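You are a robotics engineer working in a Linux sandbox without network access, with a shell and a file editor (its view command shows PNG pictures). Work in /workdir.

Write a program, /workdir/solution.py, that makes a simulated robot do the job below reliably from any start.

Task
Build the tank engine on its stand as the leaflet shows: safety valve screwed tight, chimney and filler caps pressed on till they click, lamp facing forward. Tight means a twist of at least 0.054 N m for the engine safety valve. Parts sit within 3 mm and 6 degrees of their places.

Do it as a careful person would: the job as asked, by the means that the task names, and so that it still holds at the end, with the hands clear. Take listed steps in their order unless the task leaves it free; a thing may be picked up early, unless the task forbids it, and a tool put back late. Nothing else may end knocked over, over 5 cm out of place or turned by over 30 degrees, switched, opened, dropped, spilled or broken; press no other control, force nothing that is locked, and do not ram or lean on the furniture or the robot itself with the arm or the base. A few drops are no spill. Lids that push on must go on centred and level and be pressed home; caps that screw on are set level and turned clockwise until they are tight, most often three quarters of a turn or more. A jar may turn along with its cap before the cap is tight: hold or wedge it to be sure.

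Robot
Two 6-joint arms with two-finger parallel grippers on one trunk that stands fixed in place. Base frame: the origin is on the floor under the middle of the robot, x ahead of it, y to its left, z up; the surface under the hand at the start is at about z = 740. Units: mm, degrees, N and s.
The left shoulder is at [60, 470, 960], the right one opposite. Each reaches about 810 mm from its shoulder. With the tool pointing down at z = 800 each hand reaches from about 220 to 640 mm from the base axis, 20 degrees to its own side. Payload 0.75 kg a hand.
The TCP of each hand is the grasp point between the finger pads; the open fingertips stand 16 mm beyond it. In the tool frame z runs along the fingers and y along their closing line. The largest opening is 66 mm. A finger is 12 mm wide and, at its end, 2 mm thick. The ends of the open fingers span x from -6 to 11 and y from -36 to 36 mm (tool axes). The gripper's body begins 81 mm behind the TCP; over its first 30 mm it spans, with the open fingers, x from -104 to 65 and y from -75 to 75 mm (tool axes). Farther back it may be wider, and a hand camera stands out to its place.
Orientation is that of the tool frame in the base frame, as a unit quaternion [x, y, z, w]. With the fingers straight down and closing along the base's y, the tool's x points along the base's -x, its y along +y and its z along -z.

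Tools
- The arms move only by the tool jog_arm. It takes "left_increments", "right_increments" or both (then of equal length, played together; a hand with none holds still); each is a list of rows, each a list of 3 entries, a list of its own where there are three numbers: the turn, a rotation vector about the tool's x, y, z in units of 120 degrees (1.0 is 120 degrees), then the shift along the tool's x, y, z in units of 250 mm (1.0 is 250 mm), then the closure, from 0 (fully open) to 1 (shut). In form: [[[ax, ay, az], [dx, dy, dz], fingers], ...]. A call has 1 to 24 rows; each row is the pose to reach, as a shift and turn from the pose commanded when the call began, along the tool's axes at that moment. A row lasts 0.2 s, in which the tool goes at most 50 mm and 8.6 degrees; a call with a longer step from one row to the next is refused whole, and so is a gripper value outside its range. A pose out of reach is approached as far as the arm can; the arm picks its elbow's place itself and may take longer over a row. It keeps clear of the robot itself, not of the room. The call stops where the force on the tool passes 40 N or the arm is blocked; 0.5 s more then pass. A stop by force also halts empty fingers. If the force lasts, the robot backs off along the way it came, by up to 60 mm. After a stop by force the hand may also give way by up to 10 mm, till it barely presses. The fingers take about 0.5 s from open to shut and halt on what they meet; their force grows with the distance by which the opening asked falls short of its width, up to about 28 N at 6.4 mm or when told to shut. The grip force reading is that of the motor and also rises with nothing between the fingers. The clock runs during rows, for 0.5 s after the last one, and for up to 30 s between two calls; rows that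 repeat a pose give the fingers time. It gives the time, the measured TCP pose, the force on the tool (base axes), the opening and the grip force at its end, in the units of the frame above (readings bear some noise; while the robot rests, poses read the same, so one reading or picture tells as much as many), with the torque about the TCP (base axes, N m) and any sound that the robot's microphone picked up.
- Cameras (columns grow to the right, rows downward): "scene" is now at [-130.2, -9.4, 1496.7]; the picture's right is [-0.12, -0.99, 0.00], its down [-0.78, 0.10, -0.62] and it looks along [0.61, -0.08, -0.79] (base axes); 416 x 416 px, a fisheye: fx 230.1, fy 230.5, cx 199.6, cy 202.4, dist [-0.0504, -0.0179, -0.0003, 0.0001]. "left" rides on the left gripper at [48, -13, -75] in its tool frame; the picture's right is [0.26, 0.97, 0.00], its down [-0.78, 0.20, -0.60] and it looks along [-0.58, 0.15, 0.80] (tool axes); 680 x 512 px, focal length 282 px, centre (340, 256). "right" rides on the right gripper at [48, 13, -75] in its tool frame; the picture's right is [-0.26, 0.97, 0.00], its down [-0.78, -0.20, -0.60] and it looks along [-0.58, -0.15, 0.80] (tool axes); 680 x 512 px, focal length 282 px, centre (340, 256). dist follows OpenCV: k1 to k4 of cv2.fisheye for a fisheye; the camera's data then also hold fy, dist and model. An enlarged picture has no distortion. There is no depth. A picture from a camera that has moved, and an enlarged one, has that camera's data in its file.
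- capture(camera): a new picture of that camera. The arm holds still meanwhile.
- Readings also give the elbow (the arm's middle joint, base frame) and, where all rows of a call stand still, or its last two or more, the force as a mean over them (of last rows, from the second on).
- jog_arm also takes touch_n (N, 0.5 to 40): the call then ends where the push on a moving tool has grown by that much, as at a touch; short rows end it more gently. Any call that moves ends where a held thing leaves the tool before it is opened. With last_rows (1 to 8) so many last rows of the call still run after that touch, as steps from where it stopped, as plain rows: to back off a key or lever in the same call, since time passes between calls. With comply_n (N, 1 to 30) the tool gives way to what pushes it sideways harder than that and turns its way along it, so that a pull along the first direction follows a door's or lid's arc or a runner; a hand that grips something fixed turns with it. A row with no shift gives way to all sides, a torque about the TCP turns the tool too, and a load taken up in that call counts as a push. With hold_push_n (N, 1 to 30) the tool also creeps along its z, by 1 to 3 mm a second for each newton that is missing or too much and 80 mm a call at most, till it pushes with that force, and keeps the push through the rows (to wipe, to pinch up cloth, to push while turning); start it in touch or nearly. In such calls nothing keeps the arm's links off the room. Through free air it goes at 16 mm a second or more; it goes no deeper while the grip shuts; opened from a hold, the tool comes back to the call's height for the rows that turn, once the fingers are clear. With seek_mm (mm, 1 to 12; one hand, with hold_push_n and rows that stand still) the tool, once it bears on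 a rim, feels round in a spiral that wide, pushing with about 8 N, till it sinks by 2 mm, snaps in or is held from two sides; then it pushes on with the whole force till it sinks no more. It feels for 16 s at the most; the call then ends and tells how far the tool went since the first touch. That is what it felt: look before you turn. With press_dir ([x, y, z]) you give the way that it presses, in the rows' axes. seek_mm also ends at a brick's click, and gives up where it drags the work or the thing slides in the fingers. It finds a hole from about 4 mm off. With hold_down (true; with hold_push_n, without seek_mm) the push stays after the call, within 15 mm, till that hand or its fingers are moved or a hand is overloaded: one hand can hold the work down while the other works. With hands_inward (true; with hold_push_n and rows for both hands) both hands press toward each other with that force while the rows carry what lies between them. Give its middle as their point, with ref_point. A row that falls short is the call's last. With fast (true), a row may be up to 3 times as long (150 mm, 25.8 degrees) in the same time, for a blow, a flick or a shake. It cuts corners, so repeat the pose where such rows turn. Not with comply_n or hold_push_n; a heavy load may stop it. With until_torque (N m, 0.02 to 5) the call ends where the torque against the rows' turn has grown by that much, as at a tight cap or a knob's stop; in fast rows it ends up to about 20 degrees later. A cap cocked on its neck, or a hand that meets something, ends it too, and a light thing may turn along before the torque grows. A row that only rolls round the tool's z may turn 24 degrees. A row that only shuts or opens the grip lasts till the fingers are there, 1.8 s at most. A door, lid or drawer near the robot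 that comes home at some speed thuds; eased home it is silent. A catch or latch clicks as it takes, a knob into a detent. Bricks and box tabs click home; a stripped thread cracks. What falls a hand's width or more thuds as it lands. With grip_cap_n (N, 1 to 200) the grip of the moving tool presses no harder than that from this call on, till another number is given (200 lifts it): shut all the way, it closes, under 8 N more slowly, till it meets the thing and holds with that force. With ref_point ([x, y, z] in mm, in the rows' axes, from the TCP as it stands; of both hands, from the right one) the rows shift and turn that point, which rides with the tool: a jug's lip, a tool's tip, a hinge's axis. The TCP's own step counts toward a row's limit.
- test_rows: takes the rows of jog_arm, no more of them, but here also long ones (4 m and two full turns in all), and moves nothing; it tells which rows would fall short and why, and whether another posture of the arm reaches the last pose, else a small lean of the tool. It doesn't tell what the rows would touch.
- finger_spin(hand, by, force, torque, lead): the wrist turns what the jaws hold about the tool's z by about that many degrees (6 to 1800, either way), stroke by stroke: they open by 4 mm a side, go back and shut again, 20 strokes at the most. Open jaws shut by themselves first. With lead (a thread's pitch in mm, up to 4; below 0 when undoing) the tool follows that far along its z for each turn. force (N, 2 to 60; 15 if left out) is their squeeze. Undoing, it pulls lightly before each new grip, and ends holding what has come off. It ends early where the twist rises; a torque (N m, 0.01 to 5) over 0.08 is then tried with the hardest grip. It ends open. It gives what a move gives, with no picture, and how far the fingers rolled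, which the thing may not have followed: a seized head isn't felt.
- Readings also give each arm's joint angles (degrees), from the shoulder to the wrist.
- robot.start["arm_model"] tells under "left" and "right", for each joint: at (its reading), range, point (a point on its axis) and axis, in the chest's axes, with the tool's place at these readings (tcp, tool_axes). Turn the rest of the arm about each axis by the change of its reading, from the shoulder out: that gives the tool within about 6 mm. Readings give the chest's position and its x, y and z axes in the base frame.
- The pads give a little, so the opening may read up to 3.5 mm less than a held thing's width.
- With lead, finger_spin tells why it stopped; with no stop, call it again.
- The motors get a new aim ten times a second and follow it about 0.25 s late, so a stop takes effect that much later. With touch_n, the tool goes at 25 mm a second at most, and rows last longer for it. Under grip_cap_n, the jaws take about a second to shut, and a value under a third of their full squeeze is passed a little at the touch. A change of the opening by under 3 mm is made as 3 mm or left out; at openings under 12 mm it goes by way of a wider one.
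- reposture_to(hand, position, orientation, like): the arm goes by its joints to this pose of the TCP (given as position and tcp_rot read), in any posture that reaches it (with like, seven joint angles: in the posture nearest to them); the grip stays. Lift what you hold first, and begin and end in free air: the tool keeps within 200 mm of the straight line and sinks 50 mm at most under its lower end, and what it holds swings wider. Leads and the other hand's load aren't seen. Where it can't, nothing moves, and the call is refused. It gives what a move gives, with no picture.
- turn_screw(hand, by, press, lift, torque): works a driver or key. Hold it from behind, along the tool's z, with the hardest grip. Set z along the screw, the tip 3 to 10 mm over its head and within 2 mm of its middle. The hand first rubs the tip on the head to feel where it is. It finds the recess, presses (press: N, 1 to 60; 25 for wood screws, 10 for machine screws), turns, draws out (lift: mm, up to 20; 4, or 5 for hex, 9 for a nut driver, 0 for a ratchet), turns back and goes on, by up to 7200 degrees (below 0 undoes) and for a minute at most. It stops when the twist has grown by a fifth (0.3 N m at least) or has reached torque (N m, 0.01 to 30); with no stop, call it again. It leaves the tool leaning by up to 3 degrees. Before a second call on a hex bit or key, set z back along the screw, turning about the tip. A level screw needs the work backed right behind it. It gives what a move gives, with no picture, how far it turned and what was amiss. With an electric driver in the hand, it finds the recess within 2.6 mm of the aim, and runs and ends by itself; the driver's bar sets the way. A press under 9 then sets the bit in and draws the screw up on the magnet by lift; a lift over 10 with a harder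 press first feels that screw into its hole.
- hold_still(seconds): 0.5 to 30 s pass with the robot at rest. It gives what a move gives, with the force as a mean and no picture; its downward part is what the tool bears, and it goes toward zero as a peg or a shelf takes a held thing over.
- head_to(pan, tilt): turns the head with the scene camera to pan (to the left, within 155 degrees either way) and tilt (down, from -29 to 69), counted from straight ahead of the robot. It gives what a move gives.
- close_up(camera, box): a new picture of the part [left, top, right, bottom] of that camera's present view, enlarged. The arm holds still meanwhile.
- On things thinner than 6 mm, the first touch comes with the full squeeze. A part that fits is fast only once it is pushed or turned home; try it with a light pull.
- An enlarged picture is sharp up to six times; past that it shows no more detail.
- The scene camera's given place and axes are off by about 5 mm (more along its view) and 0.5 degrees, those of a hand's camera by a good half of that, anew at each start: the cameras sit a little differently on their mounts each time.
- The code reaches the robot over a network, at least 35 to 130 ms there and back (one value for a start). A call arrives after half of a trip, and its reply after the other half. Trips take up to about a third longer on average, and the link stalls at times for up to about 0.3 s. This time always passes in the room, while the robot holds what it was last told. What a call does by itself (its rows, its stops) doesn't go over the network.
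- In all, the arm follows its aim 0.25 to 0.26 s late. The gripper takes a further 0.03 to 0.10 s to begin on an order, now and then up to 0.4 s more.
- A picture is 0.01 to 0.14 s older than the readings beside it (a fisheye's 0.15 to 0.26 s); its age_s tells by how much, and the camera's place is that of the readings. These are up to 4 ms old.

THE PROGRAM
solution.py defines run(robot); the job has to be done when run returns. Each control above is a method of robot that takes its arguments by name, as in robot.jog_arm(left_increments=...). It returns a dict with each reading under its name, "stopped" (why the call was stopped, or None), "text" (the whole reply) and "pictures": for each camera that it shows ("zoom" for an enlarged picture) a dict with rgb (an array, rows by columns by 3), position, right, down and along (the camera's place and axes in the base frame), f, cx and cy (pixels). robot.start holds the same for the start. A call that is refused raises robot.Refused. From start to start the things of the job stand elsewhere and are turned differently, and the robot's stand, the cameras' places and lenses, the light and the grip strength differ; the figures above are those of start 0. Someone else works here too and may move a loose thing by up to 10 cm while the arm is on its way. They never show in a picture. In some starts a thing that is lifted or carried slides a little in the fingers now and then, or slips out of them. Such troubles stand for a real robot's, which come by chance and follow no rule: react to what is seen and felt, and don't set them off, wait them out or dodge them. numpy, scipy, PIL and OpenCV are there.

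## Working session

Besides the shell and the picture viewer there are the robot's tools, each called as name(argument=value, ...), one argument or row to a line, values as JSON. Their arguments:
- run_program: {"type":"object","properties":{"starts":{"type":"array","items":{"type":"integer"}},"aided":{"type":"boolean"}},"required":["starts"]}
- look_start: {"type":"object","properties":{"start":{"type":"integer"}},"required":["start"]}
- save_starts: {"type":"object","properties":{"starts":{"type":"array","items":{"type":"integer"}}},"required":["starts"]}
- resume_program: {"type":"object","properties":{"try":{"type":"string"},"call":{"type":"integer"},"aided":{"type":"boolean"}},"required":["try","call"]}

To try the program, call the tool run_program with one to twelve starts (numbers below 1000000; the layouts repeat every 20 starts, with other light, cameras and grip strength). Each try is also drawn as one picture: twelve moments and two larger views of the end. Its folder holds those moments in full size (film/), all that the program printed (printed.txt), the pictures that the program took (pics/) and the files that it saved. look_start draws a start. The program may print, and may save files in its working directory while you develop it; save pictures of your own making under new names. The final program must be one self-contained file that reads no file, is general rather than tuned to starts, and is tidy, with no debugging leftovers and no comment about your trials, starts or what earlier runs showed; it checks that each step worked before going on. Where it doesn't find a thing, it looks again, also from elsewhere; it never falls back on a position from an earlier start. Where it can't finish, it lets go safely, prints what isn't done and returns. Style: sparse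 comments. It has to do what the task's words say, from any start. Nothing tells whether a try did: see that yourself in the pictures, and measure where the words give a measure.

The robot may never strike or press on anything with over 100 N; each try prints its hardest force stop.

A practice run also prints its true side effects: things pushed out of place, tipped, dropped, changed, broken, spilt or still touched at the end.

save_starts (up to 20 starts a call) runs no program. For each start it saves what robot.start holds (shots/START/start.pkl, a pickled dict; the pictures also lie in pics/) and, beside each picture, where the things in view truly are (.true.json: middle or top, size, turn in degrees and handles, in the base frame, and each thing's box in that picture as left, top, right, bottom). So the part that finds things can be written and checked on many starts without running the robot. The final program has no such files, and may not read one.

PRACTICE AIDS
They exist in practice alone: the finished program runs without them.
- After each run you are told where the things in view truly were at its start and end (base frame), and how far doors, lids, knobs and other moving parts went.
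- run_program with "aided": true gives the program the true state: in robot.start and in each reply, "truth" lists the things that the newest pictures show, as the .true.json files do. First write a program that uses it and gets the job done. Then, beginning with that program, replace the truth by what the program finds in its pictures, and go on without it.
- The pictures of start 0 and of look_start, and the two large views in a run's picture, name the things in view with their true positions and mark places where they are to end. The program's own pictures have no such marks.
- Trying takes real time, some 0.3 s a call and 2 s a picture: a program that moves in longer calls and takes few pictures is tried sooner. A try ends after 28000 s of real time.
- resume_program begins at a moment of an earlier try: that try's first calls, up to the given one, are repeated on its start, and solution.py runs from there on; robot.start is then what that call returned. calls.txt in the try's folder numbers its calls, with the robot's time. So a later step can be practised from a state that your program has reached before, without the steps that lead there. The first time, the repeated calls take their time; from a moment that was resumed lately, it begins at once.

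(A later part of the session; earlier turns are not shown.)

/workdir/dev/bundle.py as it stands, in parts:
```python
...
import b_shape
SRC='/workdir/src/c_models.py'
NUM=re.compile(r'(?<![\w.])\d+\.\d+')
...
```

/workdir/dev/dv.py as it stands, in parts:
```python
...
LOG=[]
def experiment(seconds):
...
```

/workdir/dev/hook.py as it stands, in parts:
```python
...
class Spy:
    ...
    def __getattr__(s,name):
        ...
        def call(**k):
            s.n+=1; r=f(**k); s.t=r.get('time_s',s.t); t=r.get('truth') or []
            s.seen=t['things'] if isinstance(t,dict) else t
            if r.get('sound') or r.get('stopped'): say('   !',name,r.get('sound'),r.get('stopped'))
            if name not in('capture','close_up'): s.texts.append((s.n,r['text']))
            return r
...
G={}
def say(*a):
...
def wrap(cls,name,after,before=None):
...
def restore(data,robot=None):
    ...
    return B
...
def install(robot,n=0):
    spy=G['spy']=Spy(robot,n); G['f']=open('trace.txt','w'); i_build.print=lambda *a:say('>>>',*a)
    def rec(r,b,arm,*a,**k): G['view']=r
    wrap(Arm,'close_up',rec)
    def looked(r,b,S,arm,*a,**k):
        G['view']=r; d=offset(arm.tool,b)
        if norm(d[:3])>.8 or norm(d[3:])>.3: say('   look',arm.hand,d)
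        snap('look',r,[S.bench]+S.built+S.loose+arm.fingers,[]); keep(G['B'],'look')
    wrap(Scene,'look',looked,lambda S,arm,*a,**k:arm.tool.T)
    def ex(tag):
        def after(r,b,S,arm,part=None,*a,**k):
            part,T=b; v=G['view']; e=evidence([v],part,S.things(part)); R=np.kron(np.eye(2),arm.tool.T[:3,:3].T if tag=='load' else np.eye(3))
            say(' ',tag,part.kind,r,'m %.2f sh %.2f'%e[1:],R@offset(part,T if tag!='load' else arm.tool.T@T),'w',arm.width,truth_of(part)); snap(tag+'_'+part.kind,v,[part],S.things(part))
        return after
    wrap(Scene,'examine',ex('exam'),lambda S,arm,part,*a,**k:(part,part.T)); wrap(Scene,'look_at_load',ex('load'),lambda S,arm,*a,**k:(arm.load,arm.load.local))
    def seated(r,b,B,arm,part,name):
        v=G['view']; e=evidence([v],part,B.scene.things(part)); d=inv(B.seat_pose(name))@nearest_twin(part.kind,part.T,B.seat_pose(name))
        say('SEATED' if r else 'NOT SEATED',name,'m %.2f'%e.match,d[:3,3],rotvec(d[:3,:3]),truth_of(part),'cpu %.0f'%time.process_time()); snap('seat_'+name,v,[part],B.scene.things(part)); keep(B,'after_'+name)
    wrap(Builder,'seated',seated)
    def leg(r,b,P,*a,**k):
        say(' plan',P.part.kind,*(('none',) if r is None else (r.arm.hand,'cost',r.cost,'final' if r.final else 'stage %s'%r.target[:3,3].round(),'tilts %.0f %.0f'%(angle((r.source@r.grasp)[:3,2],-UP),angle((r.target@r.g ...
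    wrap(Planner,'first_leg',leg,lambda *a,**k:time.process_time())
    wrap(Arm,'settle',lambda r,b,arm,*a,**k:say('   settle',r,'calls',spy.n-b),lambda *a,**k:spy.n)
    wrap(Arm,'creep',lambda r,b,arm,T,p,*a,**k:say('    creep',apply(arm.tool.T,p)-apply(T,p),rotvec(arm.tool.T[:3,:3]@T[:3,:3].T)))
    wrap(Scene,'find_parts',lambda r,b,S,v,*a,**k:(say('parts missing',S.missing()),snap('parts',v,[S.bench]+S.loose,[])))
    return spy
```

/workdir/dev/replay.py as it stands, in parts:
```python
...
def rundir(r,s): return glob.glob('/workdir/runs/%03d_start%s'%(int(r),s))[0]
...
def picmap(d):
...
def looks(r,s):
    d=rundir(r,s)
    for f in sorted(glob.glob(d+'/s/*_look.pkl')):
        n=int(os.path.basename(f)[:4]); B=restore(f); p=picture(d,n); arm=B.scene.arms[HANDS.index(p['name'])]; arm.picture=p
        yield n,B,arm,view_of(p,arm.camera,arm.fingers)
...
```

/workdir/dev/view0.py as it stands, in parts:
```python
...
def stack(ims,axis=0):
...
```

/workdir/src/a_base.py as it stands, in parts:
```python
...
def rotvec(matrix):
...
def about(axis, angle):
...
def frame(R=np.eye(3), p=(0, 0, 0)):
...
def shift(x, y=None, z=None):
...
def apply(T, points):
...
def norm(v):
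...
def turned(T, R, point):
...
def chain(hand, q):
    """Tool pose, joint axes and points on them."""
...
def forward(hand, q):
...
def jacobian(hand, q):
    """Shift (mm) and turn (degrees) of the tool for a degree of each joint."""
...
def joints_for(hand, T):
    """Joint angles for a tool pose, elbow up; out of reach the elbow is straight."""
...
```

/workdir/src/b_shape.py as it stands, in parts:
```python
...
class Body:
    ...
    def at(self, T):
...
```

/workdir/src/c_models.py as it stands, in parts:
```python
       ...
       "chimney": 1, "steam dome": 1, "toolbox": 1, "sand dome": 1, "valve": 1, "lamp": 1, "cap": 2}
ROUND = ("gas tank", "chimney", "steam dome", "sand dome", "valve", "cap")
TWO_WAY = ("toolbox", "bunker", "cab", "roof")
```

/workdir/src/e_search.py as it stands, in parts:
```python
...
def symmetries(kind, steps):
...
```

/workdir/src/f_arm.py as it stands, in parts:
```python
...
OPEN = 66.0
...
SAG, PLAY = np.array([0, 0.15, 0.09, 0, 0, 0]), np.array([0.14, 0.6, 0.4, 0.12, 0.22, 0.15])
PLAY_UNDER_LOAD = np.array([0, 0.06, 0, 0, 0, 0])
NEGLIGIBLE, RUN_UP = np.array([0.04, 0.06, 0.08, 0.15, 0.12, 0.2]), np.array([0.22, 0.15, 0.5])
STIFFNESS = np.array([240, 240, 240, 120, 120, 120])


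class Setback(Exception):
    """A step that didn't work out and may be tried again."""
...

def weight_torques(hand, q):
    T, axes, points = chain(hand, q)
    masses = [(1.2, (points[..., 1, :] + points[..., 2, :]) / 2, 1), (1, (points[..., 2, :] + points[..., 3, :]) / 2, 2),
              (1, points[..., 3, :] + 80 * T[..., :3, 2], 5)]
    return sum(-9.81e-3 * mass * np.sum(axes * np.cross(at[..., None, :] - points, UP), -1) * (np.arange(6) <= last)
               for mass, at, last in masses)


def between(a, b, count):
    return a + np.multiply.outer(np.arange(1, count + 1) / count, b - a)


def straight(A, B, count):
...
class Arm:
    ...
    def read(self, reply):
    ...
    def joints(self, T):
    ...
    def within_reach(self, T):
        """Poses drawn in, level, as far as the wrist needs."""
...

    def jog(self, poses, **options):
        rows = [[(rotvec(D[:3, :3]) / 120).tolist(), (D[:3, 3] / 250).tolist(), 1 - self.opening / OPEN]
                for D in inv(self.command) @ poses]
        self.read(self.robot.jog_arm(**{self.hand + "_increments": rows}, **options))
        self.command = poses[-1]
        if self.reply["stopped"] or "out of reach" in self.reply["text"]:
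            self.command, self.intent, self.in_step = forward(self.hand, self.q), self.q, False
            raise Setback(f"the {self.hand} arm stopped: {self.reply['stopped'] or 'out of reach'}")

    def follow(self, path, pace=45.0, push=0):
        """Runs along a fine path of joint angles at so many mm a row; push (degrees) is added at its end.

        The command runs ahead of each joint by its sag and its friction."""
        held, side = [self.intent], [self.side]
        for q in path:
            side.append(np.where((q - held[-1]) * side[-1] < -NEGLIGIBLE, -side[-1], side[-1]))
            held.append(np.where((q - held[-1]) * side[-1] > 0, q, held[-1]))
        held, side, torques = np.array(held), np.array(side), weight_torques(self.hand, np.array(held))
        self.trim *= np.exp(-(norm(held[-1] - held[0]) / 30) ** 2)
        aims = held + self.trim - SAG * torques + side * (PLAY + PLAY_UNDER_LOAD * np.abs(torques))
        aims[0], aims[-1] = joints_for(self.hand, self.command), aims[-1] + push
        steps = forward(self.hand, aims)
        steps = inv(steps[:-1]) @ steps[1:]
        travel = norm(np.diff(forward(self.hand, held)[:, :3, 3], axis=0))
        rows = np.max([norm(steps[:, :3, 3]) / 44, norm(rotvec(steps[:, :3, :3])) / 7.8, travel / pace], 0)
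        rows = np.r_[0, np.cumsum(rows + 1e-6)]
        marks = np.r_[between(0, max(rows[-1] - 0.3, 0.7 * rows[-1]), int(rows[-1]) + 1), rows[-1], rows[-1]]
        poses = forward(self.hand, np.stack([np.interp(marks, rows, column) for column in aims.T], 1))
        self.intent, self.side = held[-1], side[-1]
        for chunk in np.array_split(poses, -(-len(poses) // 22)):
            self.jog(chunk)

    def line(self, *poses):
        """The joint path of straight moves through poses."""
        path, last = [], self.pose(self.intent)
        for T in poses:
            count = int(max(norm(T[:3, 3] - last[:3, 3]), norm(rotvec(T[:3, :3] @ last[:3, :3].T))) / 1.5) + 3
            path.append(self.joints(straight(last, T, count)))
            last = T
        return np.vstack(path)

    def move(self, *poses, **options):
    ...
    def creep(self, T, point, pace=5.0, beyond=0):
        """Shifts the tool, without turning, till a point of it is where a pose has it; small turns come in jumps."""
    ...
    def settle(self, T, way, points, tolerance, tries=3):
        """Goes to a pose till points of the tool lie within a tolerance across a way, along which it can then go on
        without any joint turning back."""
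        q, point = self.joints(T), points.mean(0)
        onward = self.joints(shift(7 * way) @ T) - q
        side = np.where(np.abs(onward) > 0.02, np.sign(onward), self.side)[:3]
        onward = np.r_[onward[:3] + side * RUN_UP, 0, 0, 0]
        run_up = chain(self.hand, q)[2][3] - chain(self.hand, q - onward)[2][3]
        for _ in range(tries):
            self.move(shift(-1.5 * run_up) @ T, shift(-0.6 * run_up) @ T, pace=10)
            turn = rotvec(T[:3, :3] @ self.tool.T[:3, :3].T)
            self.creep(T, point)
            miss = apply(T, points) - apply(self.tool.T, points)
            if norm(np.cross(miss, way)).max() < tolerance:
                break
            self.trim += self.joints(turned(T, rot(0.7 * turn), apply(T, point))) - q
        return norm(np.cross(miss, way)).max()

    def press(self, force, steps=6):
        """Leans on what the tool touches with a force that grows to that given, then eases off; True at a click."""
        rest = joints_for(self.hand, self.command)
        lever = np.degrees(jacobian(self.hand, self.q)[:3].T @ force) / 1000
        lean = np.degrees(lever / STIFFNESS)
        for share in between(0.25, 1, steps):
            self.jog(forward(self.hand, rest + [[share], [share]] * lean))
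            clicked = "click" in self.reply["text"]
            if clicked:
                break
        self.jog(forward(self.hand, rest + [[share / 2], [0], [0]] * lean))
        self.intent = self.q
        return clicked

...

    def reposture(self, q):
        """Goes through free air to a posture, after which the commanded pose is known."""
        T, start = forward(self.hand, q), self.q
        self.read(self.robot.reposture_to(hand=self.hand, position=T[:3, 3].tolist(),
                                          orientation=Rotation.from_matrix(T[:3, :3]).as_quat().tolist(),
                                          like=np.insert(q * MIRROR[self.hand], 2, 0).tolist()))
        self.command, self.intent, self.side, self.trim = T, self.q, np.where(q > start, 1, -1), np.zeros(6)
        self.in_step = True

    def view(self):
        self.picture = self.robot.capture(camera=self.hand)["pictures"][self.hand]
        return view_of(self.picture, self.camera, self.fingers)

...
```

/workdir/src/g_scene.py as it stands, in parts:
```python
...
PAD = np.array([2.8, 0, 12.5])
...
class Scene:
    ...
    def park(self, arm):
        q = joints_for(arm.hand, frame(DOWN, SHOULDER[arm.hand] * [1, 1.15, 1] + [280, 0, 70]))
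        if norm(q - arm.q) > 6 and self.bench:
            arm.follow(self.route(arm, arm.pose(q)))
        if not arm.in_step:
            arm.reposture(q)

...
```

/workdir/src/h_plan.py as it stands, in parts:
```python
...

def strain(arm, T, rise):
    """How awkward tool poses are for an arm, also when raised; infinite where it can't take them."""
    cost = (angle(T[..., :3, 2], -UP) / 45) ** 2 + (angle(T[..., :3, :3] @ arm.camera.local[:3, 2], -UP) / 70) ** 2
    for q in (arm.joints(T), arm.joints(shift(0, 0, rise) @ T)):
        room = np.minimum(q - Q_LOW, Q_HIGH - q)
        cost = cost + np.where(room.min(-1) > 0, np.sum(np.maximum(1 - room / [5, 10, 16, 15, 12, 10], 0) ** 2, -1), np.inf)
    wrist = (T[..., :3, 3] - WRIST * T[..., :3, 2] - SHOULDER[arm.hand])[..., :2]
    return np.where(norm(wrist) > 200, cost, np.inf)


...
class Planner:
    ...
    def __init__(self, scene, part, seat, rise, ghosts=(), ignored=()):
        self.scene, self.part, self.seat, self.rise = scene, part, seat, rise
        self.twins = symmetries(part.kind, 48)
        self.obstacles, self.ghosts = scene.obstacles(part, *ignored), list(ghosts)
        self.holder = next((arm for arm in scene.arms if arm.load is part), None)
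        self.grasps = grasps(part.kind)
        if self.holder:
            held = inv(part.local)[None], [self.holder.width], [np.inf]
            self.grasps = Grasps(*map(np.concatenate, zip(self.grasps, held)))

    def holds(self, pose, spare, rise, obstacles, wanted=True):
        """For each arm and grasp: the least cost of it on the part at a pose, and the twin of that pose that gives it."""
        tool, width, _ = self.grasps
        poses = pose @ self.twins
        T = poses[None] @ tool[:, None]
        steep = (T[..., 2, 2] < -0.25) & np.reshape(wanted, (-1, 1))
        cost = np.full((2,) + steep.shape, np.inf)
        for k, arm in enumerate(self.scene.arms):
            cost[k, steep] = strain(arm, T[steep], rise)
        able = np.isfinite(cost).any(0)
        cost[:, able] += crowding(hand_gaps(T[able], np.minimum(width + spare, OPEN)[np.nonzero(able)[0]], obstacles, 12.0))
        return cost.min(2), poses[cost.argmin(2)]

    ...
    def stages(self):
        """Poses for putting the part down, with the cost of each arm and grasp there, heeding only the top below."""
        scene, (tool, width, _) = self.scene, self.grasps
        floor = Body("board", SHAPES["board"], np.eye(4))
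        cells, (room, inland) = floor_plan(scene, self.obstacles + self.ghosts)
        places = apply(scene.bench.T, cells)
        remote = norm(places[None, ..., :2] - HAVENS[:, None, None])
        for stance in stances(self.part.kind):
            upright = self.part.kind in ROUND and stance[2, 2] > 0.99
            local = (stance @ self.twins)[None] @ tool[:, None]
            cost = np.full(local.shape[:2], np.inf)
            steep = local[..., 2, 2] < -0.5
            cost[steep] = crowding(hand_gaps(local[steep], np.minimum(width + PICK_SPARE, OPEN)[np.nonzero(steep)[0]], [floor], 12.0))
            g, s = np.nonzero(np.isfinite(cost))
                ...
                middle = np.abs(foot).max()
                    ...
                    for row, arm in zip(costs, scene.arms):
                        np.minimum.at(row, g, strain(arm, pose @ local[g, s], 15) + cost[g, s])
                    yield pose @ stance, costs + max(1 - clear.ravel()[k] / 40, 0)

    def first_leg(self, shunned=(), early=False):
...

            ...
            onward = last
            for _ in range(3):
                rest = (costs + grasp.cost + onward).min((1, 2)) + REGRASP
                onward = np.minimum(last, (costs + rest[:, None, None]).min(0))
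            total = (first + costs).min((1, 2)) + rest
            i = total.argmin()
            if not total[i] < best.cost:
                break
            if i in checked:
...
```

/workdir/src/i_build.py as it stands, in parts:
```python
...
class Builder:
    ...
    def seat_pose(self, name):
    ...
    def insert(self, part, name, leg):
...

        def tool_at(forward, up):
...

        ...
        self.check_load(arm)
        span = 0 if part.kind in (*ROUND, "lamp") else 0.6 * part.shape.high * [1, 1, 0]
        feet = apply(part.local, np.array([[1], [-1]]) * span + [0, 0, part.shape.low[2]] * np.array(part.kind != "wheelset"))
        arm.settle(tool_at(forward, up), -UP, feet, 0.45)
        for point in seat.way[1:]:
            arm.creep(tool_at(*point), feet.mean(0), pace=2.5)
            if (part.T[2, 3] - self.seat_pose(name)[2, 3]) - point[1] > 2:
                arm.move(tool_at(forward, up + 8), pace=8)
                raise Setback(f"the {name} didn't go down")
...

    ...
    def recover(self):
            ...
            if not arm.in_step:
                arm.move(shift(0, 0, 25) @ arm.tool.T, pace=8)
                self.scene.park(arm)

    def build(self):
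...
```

View /workdir/runs/023_start11/film.png

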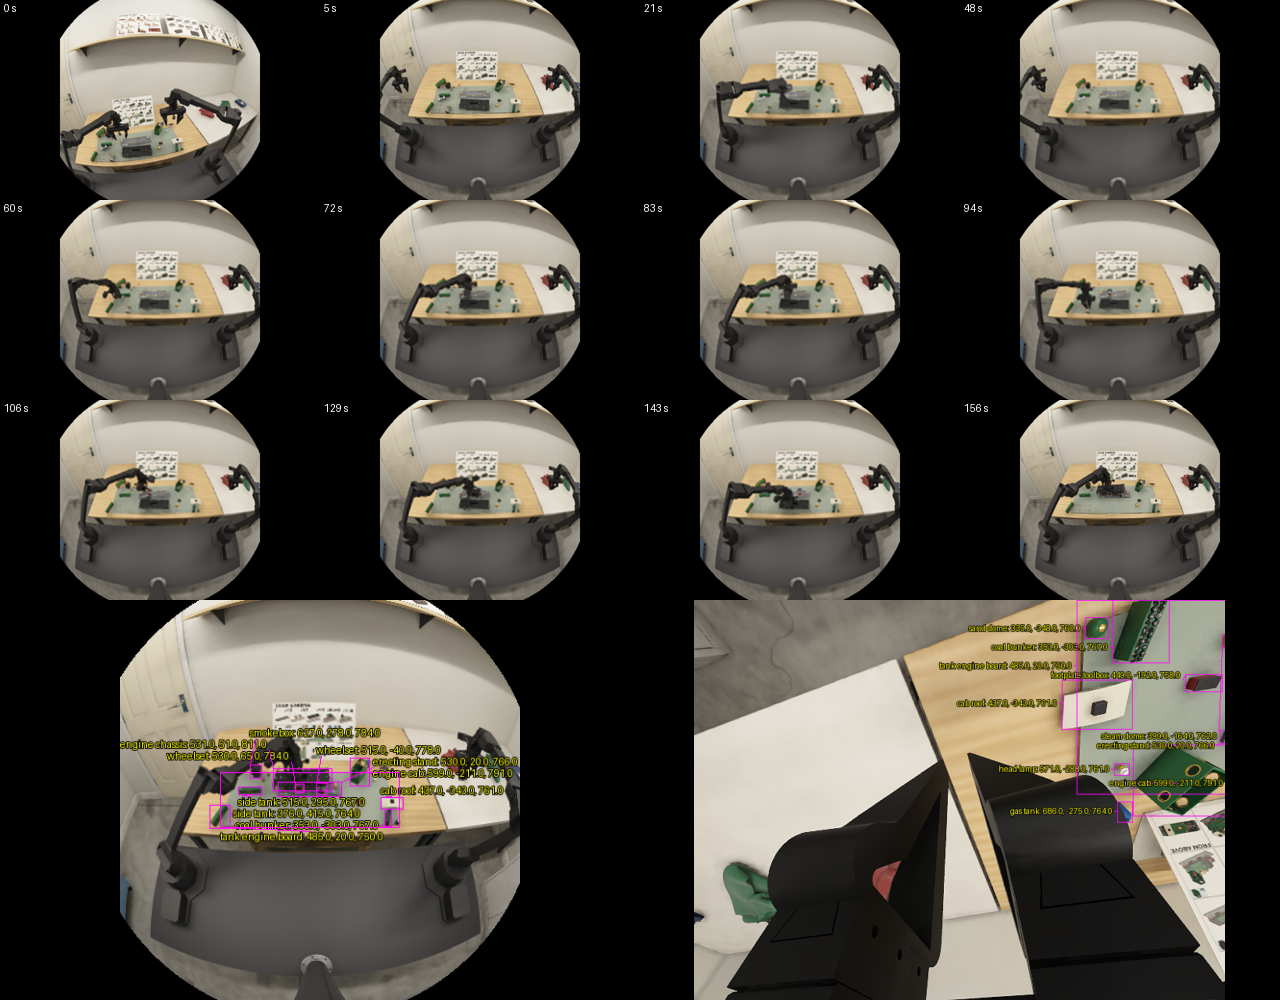

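```bash
cd /workdir/dev && cat > t.py <<'EOF'
from replay import *
for s in (0,8,11,19):
    d=rundir(23,s)
    for f in sorted(glob.glob(d+'/s/*_look.pkl')):
        n=int(os.path.basename(f)[:4]); B=restore(f); p=picmap(d)[n]; arm=B.scene.arms[HANDS.index(p.split('_')[-1][:-5])]
        if arm.load:
            J=jacobian(arm.hand,arm.q); tau=-9.81*np.degrees(J[2])/1000
            print(s,n,arm.load.kind[:5],'q3 %.0f'%arm.q[2],'err',(arm.q-arm.intent).round(2),'side',arm.side.astype(int),'trim',arm.trim[:3].round(2),'perkg',np.degrees(tau/STIFFNESS)[1:5].round(2),'dp',(forward(arm.hand,arm.q)-forward(arm.hand,arm.intent))[:3,3].round(1))
EOF
python3 t.py | cut -c1-230
```

```text
0 39 chimn q3 46 err [ 0.1  -0.2   0.41 -0.01 -0.34  0.07] side [ 1 -1 -1 -1  1  1] trim [ 0.02 -0.14  0.34] perkg [1.52 0.84 0.04 0.33] dp [-0.6  0.9  0.2]
0 42 chimn q3 62 err [ 0.12  0.3  -0.47  0.14  0.11  0.21] side [ 1  1  1 -1 -1  1] trim [ 0. -0.  0.] perkg [ 1.05  0.4   0.16 -0.46] dp [-0.6  1.8 -0.9]
0 59 smoke q3 47 err [ 0.05  0.85 -0.87 -0.21  0.88  0.16] side [ 1 -1 -1 -1  1  1] trim [ 0. -0.  0.] perkg [ 1.61  0.93 -0.06  0.52] dp [-1.1 -0.2 -5.9]
0 64 smoke q3 124 err [-0.07  0.42 -0.14  0.56 -0.01 -0.36] side [-1  1  1 -1 -1  1] trim [ 0. -0.  0.] perkg [ 0.97  0.57  0.25 -0.34] dp [-0.8 -0.7 -3. ]
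0 81 lamp q3 47 err [ 0.01 -0.02 -0.02  0.1   0.18 -0.32] side [ 1 -1  1 -1  1  1] trim [ 0. -0.  0.] perkg [ 1.52  0.84 -0.24  0.29] dp [-0.6  0.3  0.3]
0 85 lamp q3 90 err [-0.05  0.17 -0.18 -0.12 -0.08 -0.15] side [ 1  1  1 -1 -1  1] trim [ 0. -0.  0.] perkg [ 0.91  0.34  0.26 -0.44] dp [ 1.   0.5 -0.7]
0 100 wheel q3 60 err [-0.01  0.19  0.03  0.13  0.13 -0.17] side [-1 -1 -1  1  1 -1] trim [ 0. -0.  0.] perkg [ 1.25  0.62  0.   -0.07] dp [-0.8 -0.9 -1.9]
0 104 wheel q3 62 err [ 0.03 -0.07  0.47 -0.14 -0.28  0.46] side [-1  1  1 -1 -1  1] trim [ 0. -0.  0.] perkg [1.34 0.72 0.17 0.11] dp [-1.  -0.8 -1.6]
0 114 wheel q3 63 err [0. 0. 0. 0. 0. 0.] side [-1  1  1  1 -1 -1] trim [ 0.05 -0.1   0.3 ] perkg [1.34 0.71 0.15 0.12] dp [0. 0. 0.]
0 129 wheel q3 50 err [-0.01  0.49 -0.5  -0.31  0.03  0.13] side [ 1 -1 -1 -1  1  1] trim [ 0.   -0.01  0.03] perkg [1.59 0.92 0.01 0.51] dp [ 1.1  0.4 -2.4]
0 132 wheel q3 82 err [ 0.03  0.14  0.23 -0.16 -0.14  0.37] side [-1  1  1 -1 -1  1] trim [ 0. -0.  0.] perkg [1.23 0.68 0.13 0.13] dp [-1.  -0.7 -2.3]
0 140 wheel q3 82 err [0. 0. 0. 0. 0. 0.] side [-1  1  1 -1 -1 -1] trim [ 0.07 -0.05  0.14] perkg [1.23 0.67 0.11 0.13] dp [0. 0. 0.]
0 155 chass q3 104 err [ 0.03  0.91 -0.12 -0.18  0.41  0.07] side [-1 -1 -1 -1  1  1] trim [ 0. -0.  0.] perkg [ 0.99  0.54 -0.04  0.02] dp [-2.3 -2.2 -6.3]
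0 179 chass q3 93 err [-0.    0.93  0.09  0.08  0.03 -0.13] side [-1 -1 -1  1  1 -1] trim [0. 0. 0.] perkg [ 0.99  0.48  0.09 -0.17] dp [-2.3 -2.2 -7.2]
0 181 chass q3 54 err [ 0.01  0.34  1.34  0.29 -0.12  0.19] side [-1  1  1 -1 -1  1] trim [0. 0. 0.] perkg [ 1.23  0.61  0.14 -0.15] dp [-5.6 -2.9 -9.6]
0 191 chass q3 55 err [-0.1   0.05  1.62 -0.13 -1.79  0.22] side [-1 -1 -1  1  1  1] trim [ 0.02 -1.11  2.14] perkg [ 1.24  0.63  0.15 -0.12] dp [-0.3 -1.8 -8.7]
0 202 chass q3 56 err [-0.05 -0.17  1.9  -0.01 -2.36  0.28] side [ 1 -1 -1 -1  1  1] trim [ 0.05 -1.17  2.23] perkg [ 1.24  0.63  0.14 -0.11] dp [ 0.  -0.4 -8.3]
0 212 chass q3 55 err [-0.01  0.24  1.   -0.02 -1.27  0.22] side [-1 -1 -1 -1  1  1] trim [-0.07 -0.94  1.74] perkg [ 1.24  0.63  0.15 -0.12] dp [-0.4 -0.4 -7.5]
0 223 chass q3 55 err [-0.18  0.11  1.43 -0.01 -1.62  0.22] side [-1 -1 -1 -1  1 -1] trim [-0.03 -0.93  1.75] perkg [ 1.24  0.63  0.15 -0.12] dp [ 0.  -2.  -8.4]
8 43 smoke q3 49 err [ 0.08  0.54 -0.01  0.08 -0.   -0.37] side [ 1 -1  1 -1  1  1] trim [0. 0. 0.] perkg [ 1.59  0.91 -0.28  0.38] dp [-0.2  1.8 -6.2]
8 47 smoke q3 82 err [-0.04  0.44 -0.29  0.11 -0.31  0.36] side [-1  1  1 -1 -1  1] trim [0. 0. 0.] perkg [ 0.87  0.28  0.16 -0.58] dp [ 1.2  0.1 -3. ]
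8 66 wheel q3 99 err [ 0.14  0.1   0.12  0.31 -0.01 -0.01] side [ 1 -1 -1  1  1 -1] trim [0. 0. 0.] perkg [ 1.02  0.53  0.23 -0.08] dp [-0.7  2.  -1.5]
8 70 wheel q3 54 err [ 0.   -0.19  0.65 -0.11 -0.57 -0.29] side [-1  1  1  1 -1 -1] trim [0. 0. 0.] perkg [ 1.43  0.78 -0.04  0.22] dp [-0.8  0.3 -1.3]
8 80 wheel q3 57 err [0. 0. 0. 0. 0. 0.] side [-1  1  1 -1 -1 -1] trim [-0.09 -0.37  0.89] perkg [1.43 0.79 0.   0.25] dp [0. 0. 0.]
8 99 wheel q3 111 err [-0.01  0.13  0.16  0.02  0.11 -0.13] side [ 1 -1 -1 -1  1  1] trim [-0. -0.  0.] perkg [ 0.94  0.52 -0.16 -0.  ] dp [-1.1  1.5 -1.5]
8 102 wheel q3 49 err [ 0.14 -0.22  1.34 -0.23 -0.14  0.54] side [ 1  1  1 -1 -1  1] trim [-0. -0.  0.] perkg [1.58 0.9  0.16 0.44] dp [-2.2  4.5 -6.1]
8 112 wheel q3 49 err [0. 0. 0. 0. 0. 0.] side [ 1  1  1 -1 -1  1] trim [ 0.02 -0.47  1.18] perkg [1.58 0.91 0.16 0.45] dp [0. 0. 0.]
8 130 chass q3 83 err [-0.04  1.08  0.01  0.19  0.26 -0.02] side [ 1 -1 -1 -1  1  1] trim [-0.05  0.04 -0.06] perkg [ 1.19  0.65 -0.09  0.09] dp [-2.3 -3.  -9.7]
8 132 chass q3 49 err [-0.08 -0.23  2.6   0.07 -0.77 -0.29] side [-1  1  1  1 -1 -1] trim [-0.  0. -0.] perkg [ 1.36  0.72 -0.14  0.06] dp [ -5.1  -6.1 -11.6]
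8 142 chass q3 50 err [-0.14  0.13  2.96  0.12 -2.79 -0.56] side [ 1 -1 -1 -1  1 -1] trim [-0.02 -1.42  2.9 ] perkg [ 1.36  0.73 -0.13  0.08] dp [ -1.3  -3.3 -16.6]
8 152 chass q3 63 err [-0.23  0.16  3.19  0.28 -3.18 -0.67] side [-1 -1 -1  1  1 -1] trim [-0.1  -1.65  3.59] perkg [ 1.36  0.76 -0.18  0.17] dp [ -1.4  -5.1 -17.7]
8 163 chass q3 73 err [-0.4   0.52  1.87  0.69 -1.61 -1.4 ] side [-1 -1 -1 -1  1  1] trim [-0.31 -0.91  2.12] perkg [ 1.35  0.79 -0.3   0.2 ] dp [ -0.7  -5.8 -14.4]
8 174 chass q3 77 err [-0.33  0.44  1.45  0.58 -1.19 -1.46] side [-1 -1 -1 -1  1  1] trim [-0.29 -0.7   1.64] perkg [ 1.35  0.79 -0.35  0.17] dp [ -0.4  -5.2 -11.6]
8 184 chass q3 82 err [-0.57  0.53  1.96  1.33 -1.17 -2.65] side [-1 -1  1 -1  1 -1] trim [-0.42 -0.64  1.82] perkg [ 1.34  0.79 -0.4   0.08] dp [ -1.   -8.  -14.6]
8 194 chass q3 87 err [-0.6   1.16  1.15  1.92 -0.31 -2.62] side [-1 -1  1  1  1 -1] trim [-0.39 -0.28  1.37] perkg [ 1.33  0.79 -0.45 -0.09] dp [ -0.4  -6.1 -15.3]
8 204 chass q3 89 err [-0.26  1.21  0.45  1.95 -0.56 -2.42] side [-1 -1 -1 -1  1  1] trim [-0.47 -0.08  0.91] perkg [ 1.34  0.79 -0.46 -0.22] dp [  1.5  -2.3 -11.8]
11 39 wheel q3 110 err [ 0.07  0.23  0.16 -0.34 -0.11  0.48] side [ 1 -1 -1  1  1 -1] trim [0. 0. 0.] perkg [1.01 0.58 0.11 0.13] dp [-1.2  0.3 -2.3]
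11 43 wheel q3 48 err [-0.07  0.15  0.17 -0.05  0.13  0.05] side [-1  1  1  1 -1 -1] trim [0. 0. 0.] perkg [ 1.44  0.78 -0.16  0.18] dp [-1.7  0.5 -2.7]
11 53 wheel q3 51 err [0. 0. 0. 0. 0. 0.] side [-1  1  1 -1 -1 -1] trim [-0.01 -0.15  0.33] perkg [ 1.44  0.78 -0.12  0.21] dp [0. 0. 0.]
11 71 wheel q3 103 err [ 0.04  0.23  0.09 -0.2  -0.24  0.23] side [ 1 -1 -1 -1  1 -1] trim [ 0.05 -0.01  0.03] perkg [ 0.89  0.42  0.11 -0.21] dp [-0.5  0.  -1.9]
11 75 wheel q3 46 err [-0.04  0.1   0.25 -0.06 -0.05  0.23] side [-1  1  1 -1 -1  1] trim [ 0. -0.  0.] perkg [1.58 0.9  0.12 0.44] dp [-1.3  0.4 -2.7]
11 85 wheel q3 44 err [0. 0. 0. 0. 0. 0.] side [-1  1  1 -1 -1  1] trim [ 0.04 -0.4   0.98] perkg [1.59 0.9  0.12 0.44] dp [0. 0. 0.]
11 104 chass q3 82 err [-0.02  1.2   0.08 -0.07 -0.04 -0.  ] side [-1 -1 -1  1  1 -1] trim [-0.05  0.   -0.03] perkg [1.25 0.68 0.11 0.16] dp [ -2.6   2.7 -11.6]
11 106 chass q3 37 err [0.06 0.91 0.18 0.19 0.54 0.06] side [ 1  1  1  1 -1  1] trim [-0.  0. -0.] perkg [1.44 0.77 0.14 0.15] dp [ -2.3   3.8 -11.3]
19 43 wheel q3 109 err [-0.02  0.38 -0.24 -0.28  0.36  0.02] side [-1 -1 -1 -1  1 -1] trim [0. 0. 0.] perkg [ 0.95  0.52 -0.11  0.03] dp [-0.9 -0.1 -1.9]
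19 47 wheel q3 52 err [0.   0.26 0.23 0.08 0.24 0.27] side [-1  1  1 -1 -1  1] trim [0. 0. 0.] perkg [ 1.29  0.64  0.11 -0.08] dp [-1.9  1.8 -3.6]
19 57 wheel q3 50 err [0. 0. 0. 0. 0. 0.] side [-1  1  1 -1 -1  1] trim [ 0.05 -0.44  0.88] perkg [ 1.3   0.64  0.11 -0.08] dp [0. 0. 0.]
19 72 wheel q3 133 err [ 0.05  0.25  0.18  0.13 -0.32 -0.31] side [ 1 -1 -1 -1  1  1] trim [ 0. -0.  0.] perkg [ 0.63  0.33 -0.13 -0.17] dp [-0.8  0.7 -1.8]
19 75 wheel q3 52 err [ 0.03  0.1   0.21 -0.07 -0.06 -0.08] side [-1  1  1  1 -1 -1] trim [ 0. -0.  0.] perkg [ 1.42  0.77 -0.11  0.19] dp [-0.6  0.9 -2.2]
19 87 wheel q3 49 err [ 0.03 -0.51  1.33  0.14 -0.98 -0.15] side [-1  1 -1  1  1 -1] trim [-0.05 -0.26  0.54] perkg [ 1.42  0.76 -0.14  0.16] dp [-0.6  1.5 -1.5]
19 99 wheel q3 48 err [-0.03 -0.29  1.1   0.04 -1.03 -0.3 ] side [ 1 -1  1 -1  1  1] trim [-0.07 -0.66  1.34] perkg [ 1.42  0.76 -0.14  0.15] dp [-0.9  0.3 -2.6]
19 109 wheel q3 48 err [0. 0. 0. 0. 0. 0.] side [ 1  1  1 -1 -1  1] trim [-0.05 -0.49  0.95] perkg [ 1.43  0.76 -0.12  0.16] dp [0. 0. 0.]
19 123 chass q3 81 err [-0.01  1.01  0.26 -0.11 -0.25 -0.33] side [ 1 -1 -1  1  1  1] trim [-0. -0.  0.] perkg [ 1.11  0.55 -0.06 -0.11] dp [-2.2  2.8 -9.5]
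19 125 chass q3 43 err [ 0.12  0.83  0.41 -0.15 -0.08  0.2 ] side [ 1  1  1  1 -1  1] trim [-0. -0.  0.] perkg [ 1.3   0.65 -0.08 -0.1 ] dp [ -1.5   2.7 -10.1]
19 136 chass q3 44 err [ 0.31  1.32  2.47  0.01 -2.41 -0.12] side [ 1 -1 -1  1  1 -1] trim [ 0.01 -1.69  3.28] perkg [ 1.3   0.64 -0.08 -0.11] dp [ -0.9   5.6 -25.7]
19 149 chass q3 43 err [ 0.17  2.32  1.39 -0.05 -1.96 -0.04] side [-1 -1 -1  1  1  1] trim [ 0.   -1.07  2.09] perkg [ 1.3   0.64 -0.09 -0.11] dp [ -1.5   3.9 -30. ]
```

```bash
cd /workdir && python3 - <<'EOF'
def sub(f,a,b,n=1):
    s=open(f).read(); assert s.count(a)>=1,(f,a); open(f,'w').write(s.replace(a,b) if n==0 else s.replace(a,b,n))
def cut(f,a,b,new):
    s=open(f).read(); i=s.index(a); j=s.index(b,i); open(f,'w').write(s[:i]+new+s[j:])
f='src/f_arm.py'
cut(f,"def weight_torques","def between",'''def offsets(hand, q, side, payload):
    """How far the joints' commands have to run ahead: by their sag and, on the side that they move to, their friction."""
    T, axes, points = chain(hand, q)

    def torques(mass, at, last=5):
        return 9.81e-3 * mass * np.sum(axes * np.cross(at[..., None, :] - points, UP), -1) * (np.arange(6) <= last)

    own = (torques(1.2, points[..., 1:3, :].mean(-2), 1) + torques(1, points[..., 2:4, :].mean(-2), 2)
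           + torques(1, points[..., 3, :] + 80 * T[..., :3, 2]))
    return SAG * own + np.degrees(torques(payload, T[..., :3, 3]) / STIFFNESS) + side * (PLAY + PLAY_UNDER_LOAD * np.abs(own))


''')
cut(f,"    def jog(self","    def line(",'''    def jog(self, poses, **options):
        """Commands poses, a row each; more rows where the elbow is nearly straight, as its friction reads as a force there."""
        poses = np.vstack([self.command[None], poses])
        elbow = joints_for(self.hand, poses)[:, 2]
        counts = np.abs(np.diff(elbow)) // np.interp(np.minimum(elbow[:-1], elbow[1:]), *ELBOW_PACE) + 1
        poses = np.vstack([straight(A, B, int(count)) for A, B, count in zip(poses, poses[1:], counts)])
        for chunk in np.array_split(poses, -(-len(poses) // 24)):
            rows = [[(rotvec(D[:3, :3]) / 120).tolist(), (D[:3, 3] / 250).tolist(), 1 - self.opening / OPEN]
                    for D in inv(self.command) @ chunk]
            self.read(self.robot.jog_arm(**{self.hand + "_increments": rows}, **options))
            self.command = chunk[-1]
            if self.reply["stopped"] or "out of reach" in self.reply["text"]:
                self.command, self.intent, self.in_step = forward(self.hand, self.q), self.q, False
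                raise Setback(f"the {self.hand} arm stopped: {self.reply['stopped'] or 'out of reach'}")

    @property
    def payload(self):
        return WEIGHTS.get(self.load.kind, 0.02) if self.load else 0

    def follow(self, path, pace=45.0):
        """Runs along a fine path of joint angles at so many mm a row."""
        held, side = [self.intent], [self.side]
        for q in path:
            side.append(np.where((q - held[-1]) * side[-1] < -NEGLIGIBLE, -side[-1], side[-1]))
            held.append(np.where((q - held[-1]) * side[-1] > 0, q, held[-1]))
        held, side = np.array(held), np.array(side)
        self.trim *= np.exp(-(norm(held[-1] - held[0]) / 30) ** 2)
        aims = held + self.trim + offsets(self.hand, held, side, self.payload)
        aims[0] = joints_for(self.hand, self.command)
        steps = forward(self.hand, aims)
        steps = inv(steps[:-1]) @ steps[1:]
        travel = norm(np.diff(forward(self.hand, held)[:, :3, 3], axis=0))
        rows = np.max([norm(steps[:, :3, 3]) / 44, norm(rotvec(steps[:, :3, :3])) / 7.8, travel / pace], 0)
        rows = np.r_[0, np.cumsum(rows + 1e-6)]
        marks = np.r_[between(0, max(rows[-1] - 0.3, 0.7 * rows[-1]), int(rows[-1]) + 1), rows[-1], rows[-1]]
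        self.intent, self.side = held[-1], side[-1]
        self.jog(forward(self.hand, np.stack([np.interp(marks, rows, column) for column in aims.T], 1)))

''')
cut(f,"        for _ in range(tries):","    def press(",'''        for _ in range(tries):
            self.move(shift(-1.5 * run_up) @ T, shift(-0.6 * run_up) @ T, pace=10)
            lag = apply(shift(-0.6 * run_up) @ T, point) - apply(self.tool.T, point)
            self.creep(T, point)
            miss = apply(T, points) - apply(self.tool.T, points)
            if norm(np.cross(miss, way)).max() < tolerance:
                break
            twist = rotvec(T[:3, :3] @ self.tool.T[:3, :3].T) @ way
            twist *= norm(np.cross(miss - miss.mean(0), way)).max() > 0.7 * tolerance
            self.trim += self.joints(shift(lag) @ turned(T, rot(0.8 * twist * way), apply(T, point))) - q
        return norm(np.cross(miss, way)).max()

''')
sub(f,'''STIFFNESS = np.array([240, 240, 240, 120, 120, 120])
''','''STIFFNESS = np.array([240, 240, 240, 120, 120, 120])
ELBOW_PACE = (20, 35, 50, 65), (0.8, 2, 5, 20)
''')
cut(f,"    def reposture(self","    def view(",'''    def get_in_step(self):
        """Commands the present posture anew, in free air, after which the commanded pose is known."""
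        q = self.q + offsets(self.hand, self.q, 0, self.payload)
        self.command = forward(self.hand, q)
        self.read(self.robot.reposture_to(hand=self.hand, position=self.command[:3, 3].tolist(),
                                          orientation=Rotation.from_matrix(self.command[:3, :3]).as_quat().tolist(),
                                          like=np.insert(q * MIRROR[self.hand], 2, 0).tolist()))
        self.intent, self.trim, self.in_step = self.q, np.zeros(6), True

''')
sub('src/g_scene.py',"            arm.reposture(q)","            arm.get_in_step()")
sub('src/c_models.py','ROUND = (','''WEIGHTS = {"chassis": 0.68, "boiler": 0.4, "smokebox": 0.3, "wheelset": 0.14, "cab": 0.15, "tank": 0.1, "bunker": 0.1, "gas tank": 0.08}
ROUND = (''')
f='src/i_build.py'
sub(f,'''                arm.move(shift(0, 0, 25) @ arm.tool.T, pace=8)
                self.scene.park(arm)
''','''                goal = arm.within_reach(shift(0, 0, 40) @ arm.tool.T)
                for _ in range(3):
                    arm.creep(goal, PAD)
                arm.get_in_step()
''')
sub(f,'''            arm.creep(tool_at(*point), feet.mean(0), pace=2.5)
            if (part.T[2, 3] - self.seat_pose(name)[2, 3]) - point[1] > 2:
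''','''            for _ in range(3):
                arm.creep(tool_at(*point), feet.mean(0), pace=2.5)
                above = apply(arm.tool.T, feet.mean(0))[2] - apply(tool_at(*point), feet.mean(0))[2]
                if above < 1.2:
                    break
            if above > 2:
''')
sub(f,"arm.settle(tool_at(forward, up), -UP, feet, 0.45)","arm.settle(tool_at(forward, up), -UP, feet, 0.5, 4)")
sub(f,"0.6 * part.shape.high * [1, 1, 0]","np.minimum(0.6 * part.shape.high, 45) * [1, 1, 0]")
f='src/h_plan.py'
sub(f,"def strain(arm, T, rise):","def strain(arm, T, rise, weight=0):")
sub(f,"[5, 10, 16, 15, 12, 10]","[5, 10, 16 + 40 * weight, 15, 12, 10]")
sub(f,"strain(arm, T[steep], rise)","strain(arm, T[steep], rise, self.weight)")
sub(f,"strain(arm, pose @ local[g, s], 15)","strain(arm, pose @ local[g, s], 15, self.weight)")
sub(f,"self.twins = symmetries(part.kind, 48)","self.twins, self.weight = symmetries(part.kind, 48), WEIGHTS.get(part.kind, 0)")
f='dev/hook.py'
sub(f,"    wrap(Arm,'settle'","    wrap(Arm,'follow',lambda r,b,arm,*a,**k:say('    follow',arm.load and arm.load.kind,(forward(arm.hand,arm.q)-forward(arm.hand,arm.intent))[:3,3],'q3 %.0f'%arm.q[2],'F %.0f'%norm(np.array(arm.reply[arm.hand+'_force']))))\n    wrap(Arm,'settle'")
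sub(f,"if r.get('sound') or r.get('stopped'): say('   !',name,r.get('sound'),r.get('stopped'))","extra=[l for l in r['text'].split('\\n') if l and not l.startswith(('left','right','time','chest','head','stops so','truth','pic','The pic'))]\n            if extra and name not in('capture','close_up'): say('   !',name,str(extra)[:400])")
EOF
cat > solution.py <<'EOF'
import sys; sys.path.insert(0,'/workdir/dev')
from hook import *
def probe(B):
    S=B.scene
    for arm in S.arms: S.park(arm)
    arm=S.arms[1]; f_arm.ELBOW_PACE=((20,65),(50,50))
    def pose(q3): return np.array([40,72-.55*q3-2,q3,0,70,0.])
    arm.follow(between(arm.q,pose(50),40)); 
    for lo,hi in((40,52),(32,42),(26,34),(21,28)):
        for per in (1,2,4,8):
            try:
                arm.follow(between(arm.intent,pose(hi),30),pace=3)
                n=int(np.ceil((hi-lo)/per))
                for a,b in((hi,lo),(lo,hi)):
                    q=between(pose(a),pose(b),n); q=q+offsets('right',q,np.sign(pose(b)-pose(a)),0)
                    arm.jog(forward('right',np.vstack([q,q[-1]]))); say('probe',a,b,per,arm.q[:3],'F',norm(np.array(arm.reply['right_force'])))
                arm.intent=arm.q
            except Setback as e:
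                say('probe STOP',a,b,per,arm.q[:3]); arm.get_in_step(); break
    arm.follow(between(arm.intent,pose(70),30),pace=5)
    T=arm.command
    for ax in 'yxz':
        for k in list(range(12))+list(range(12,-1,-1)):
            arm.jog((T@frame(about(ax,.25*k)))[None]); say('rot',ax,.25*k,(100*rotvec(T[:3,:3].T@forward('right',arm.q)[:3,:3])).round(),(forward('right',arm.q)-T)[:3,3])
@experiment(2400)
def run(robot):
    B=G['B']=Builder(install(robot)); LOG.append(G['spy'].texts)
    if os.getcwd().endswith('start1'): return probe(B)
    B.build(); print(len(B.fitted)-1,'fitted',G['spy'].t,time.process_time())
EOF
```

```text
(no output)
```

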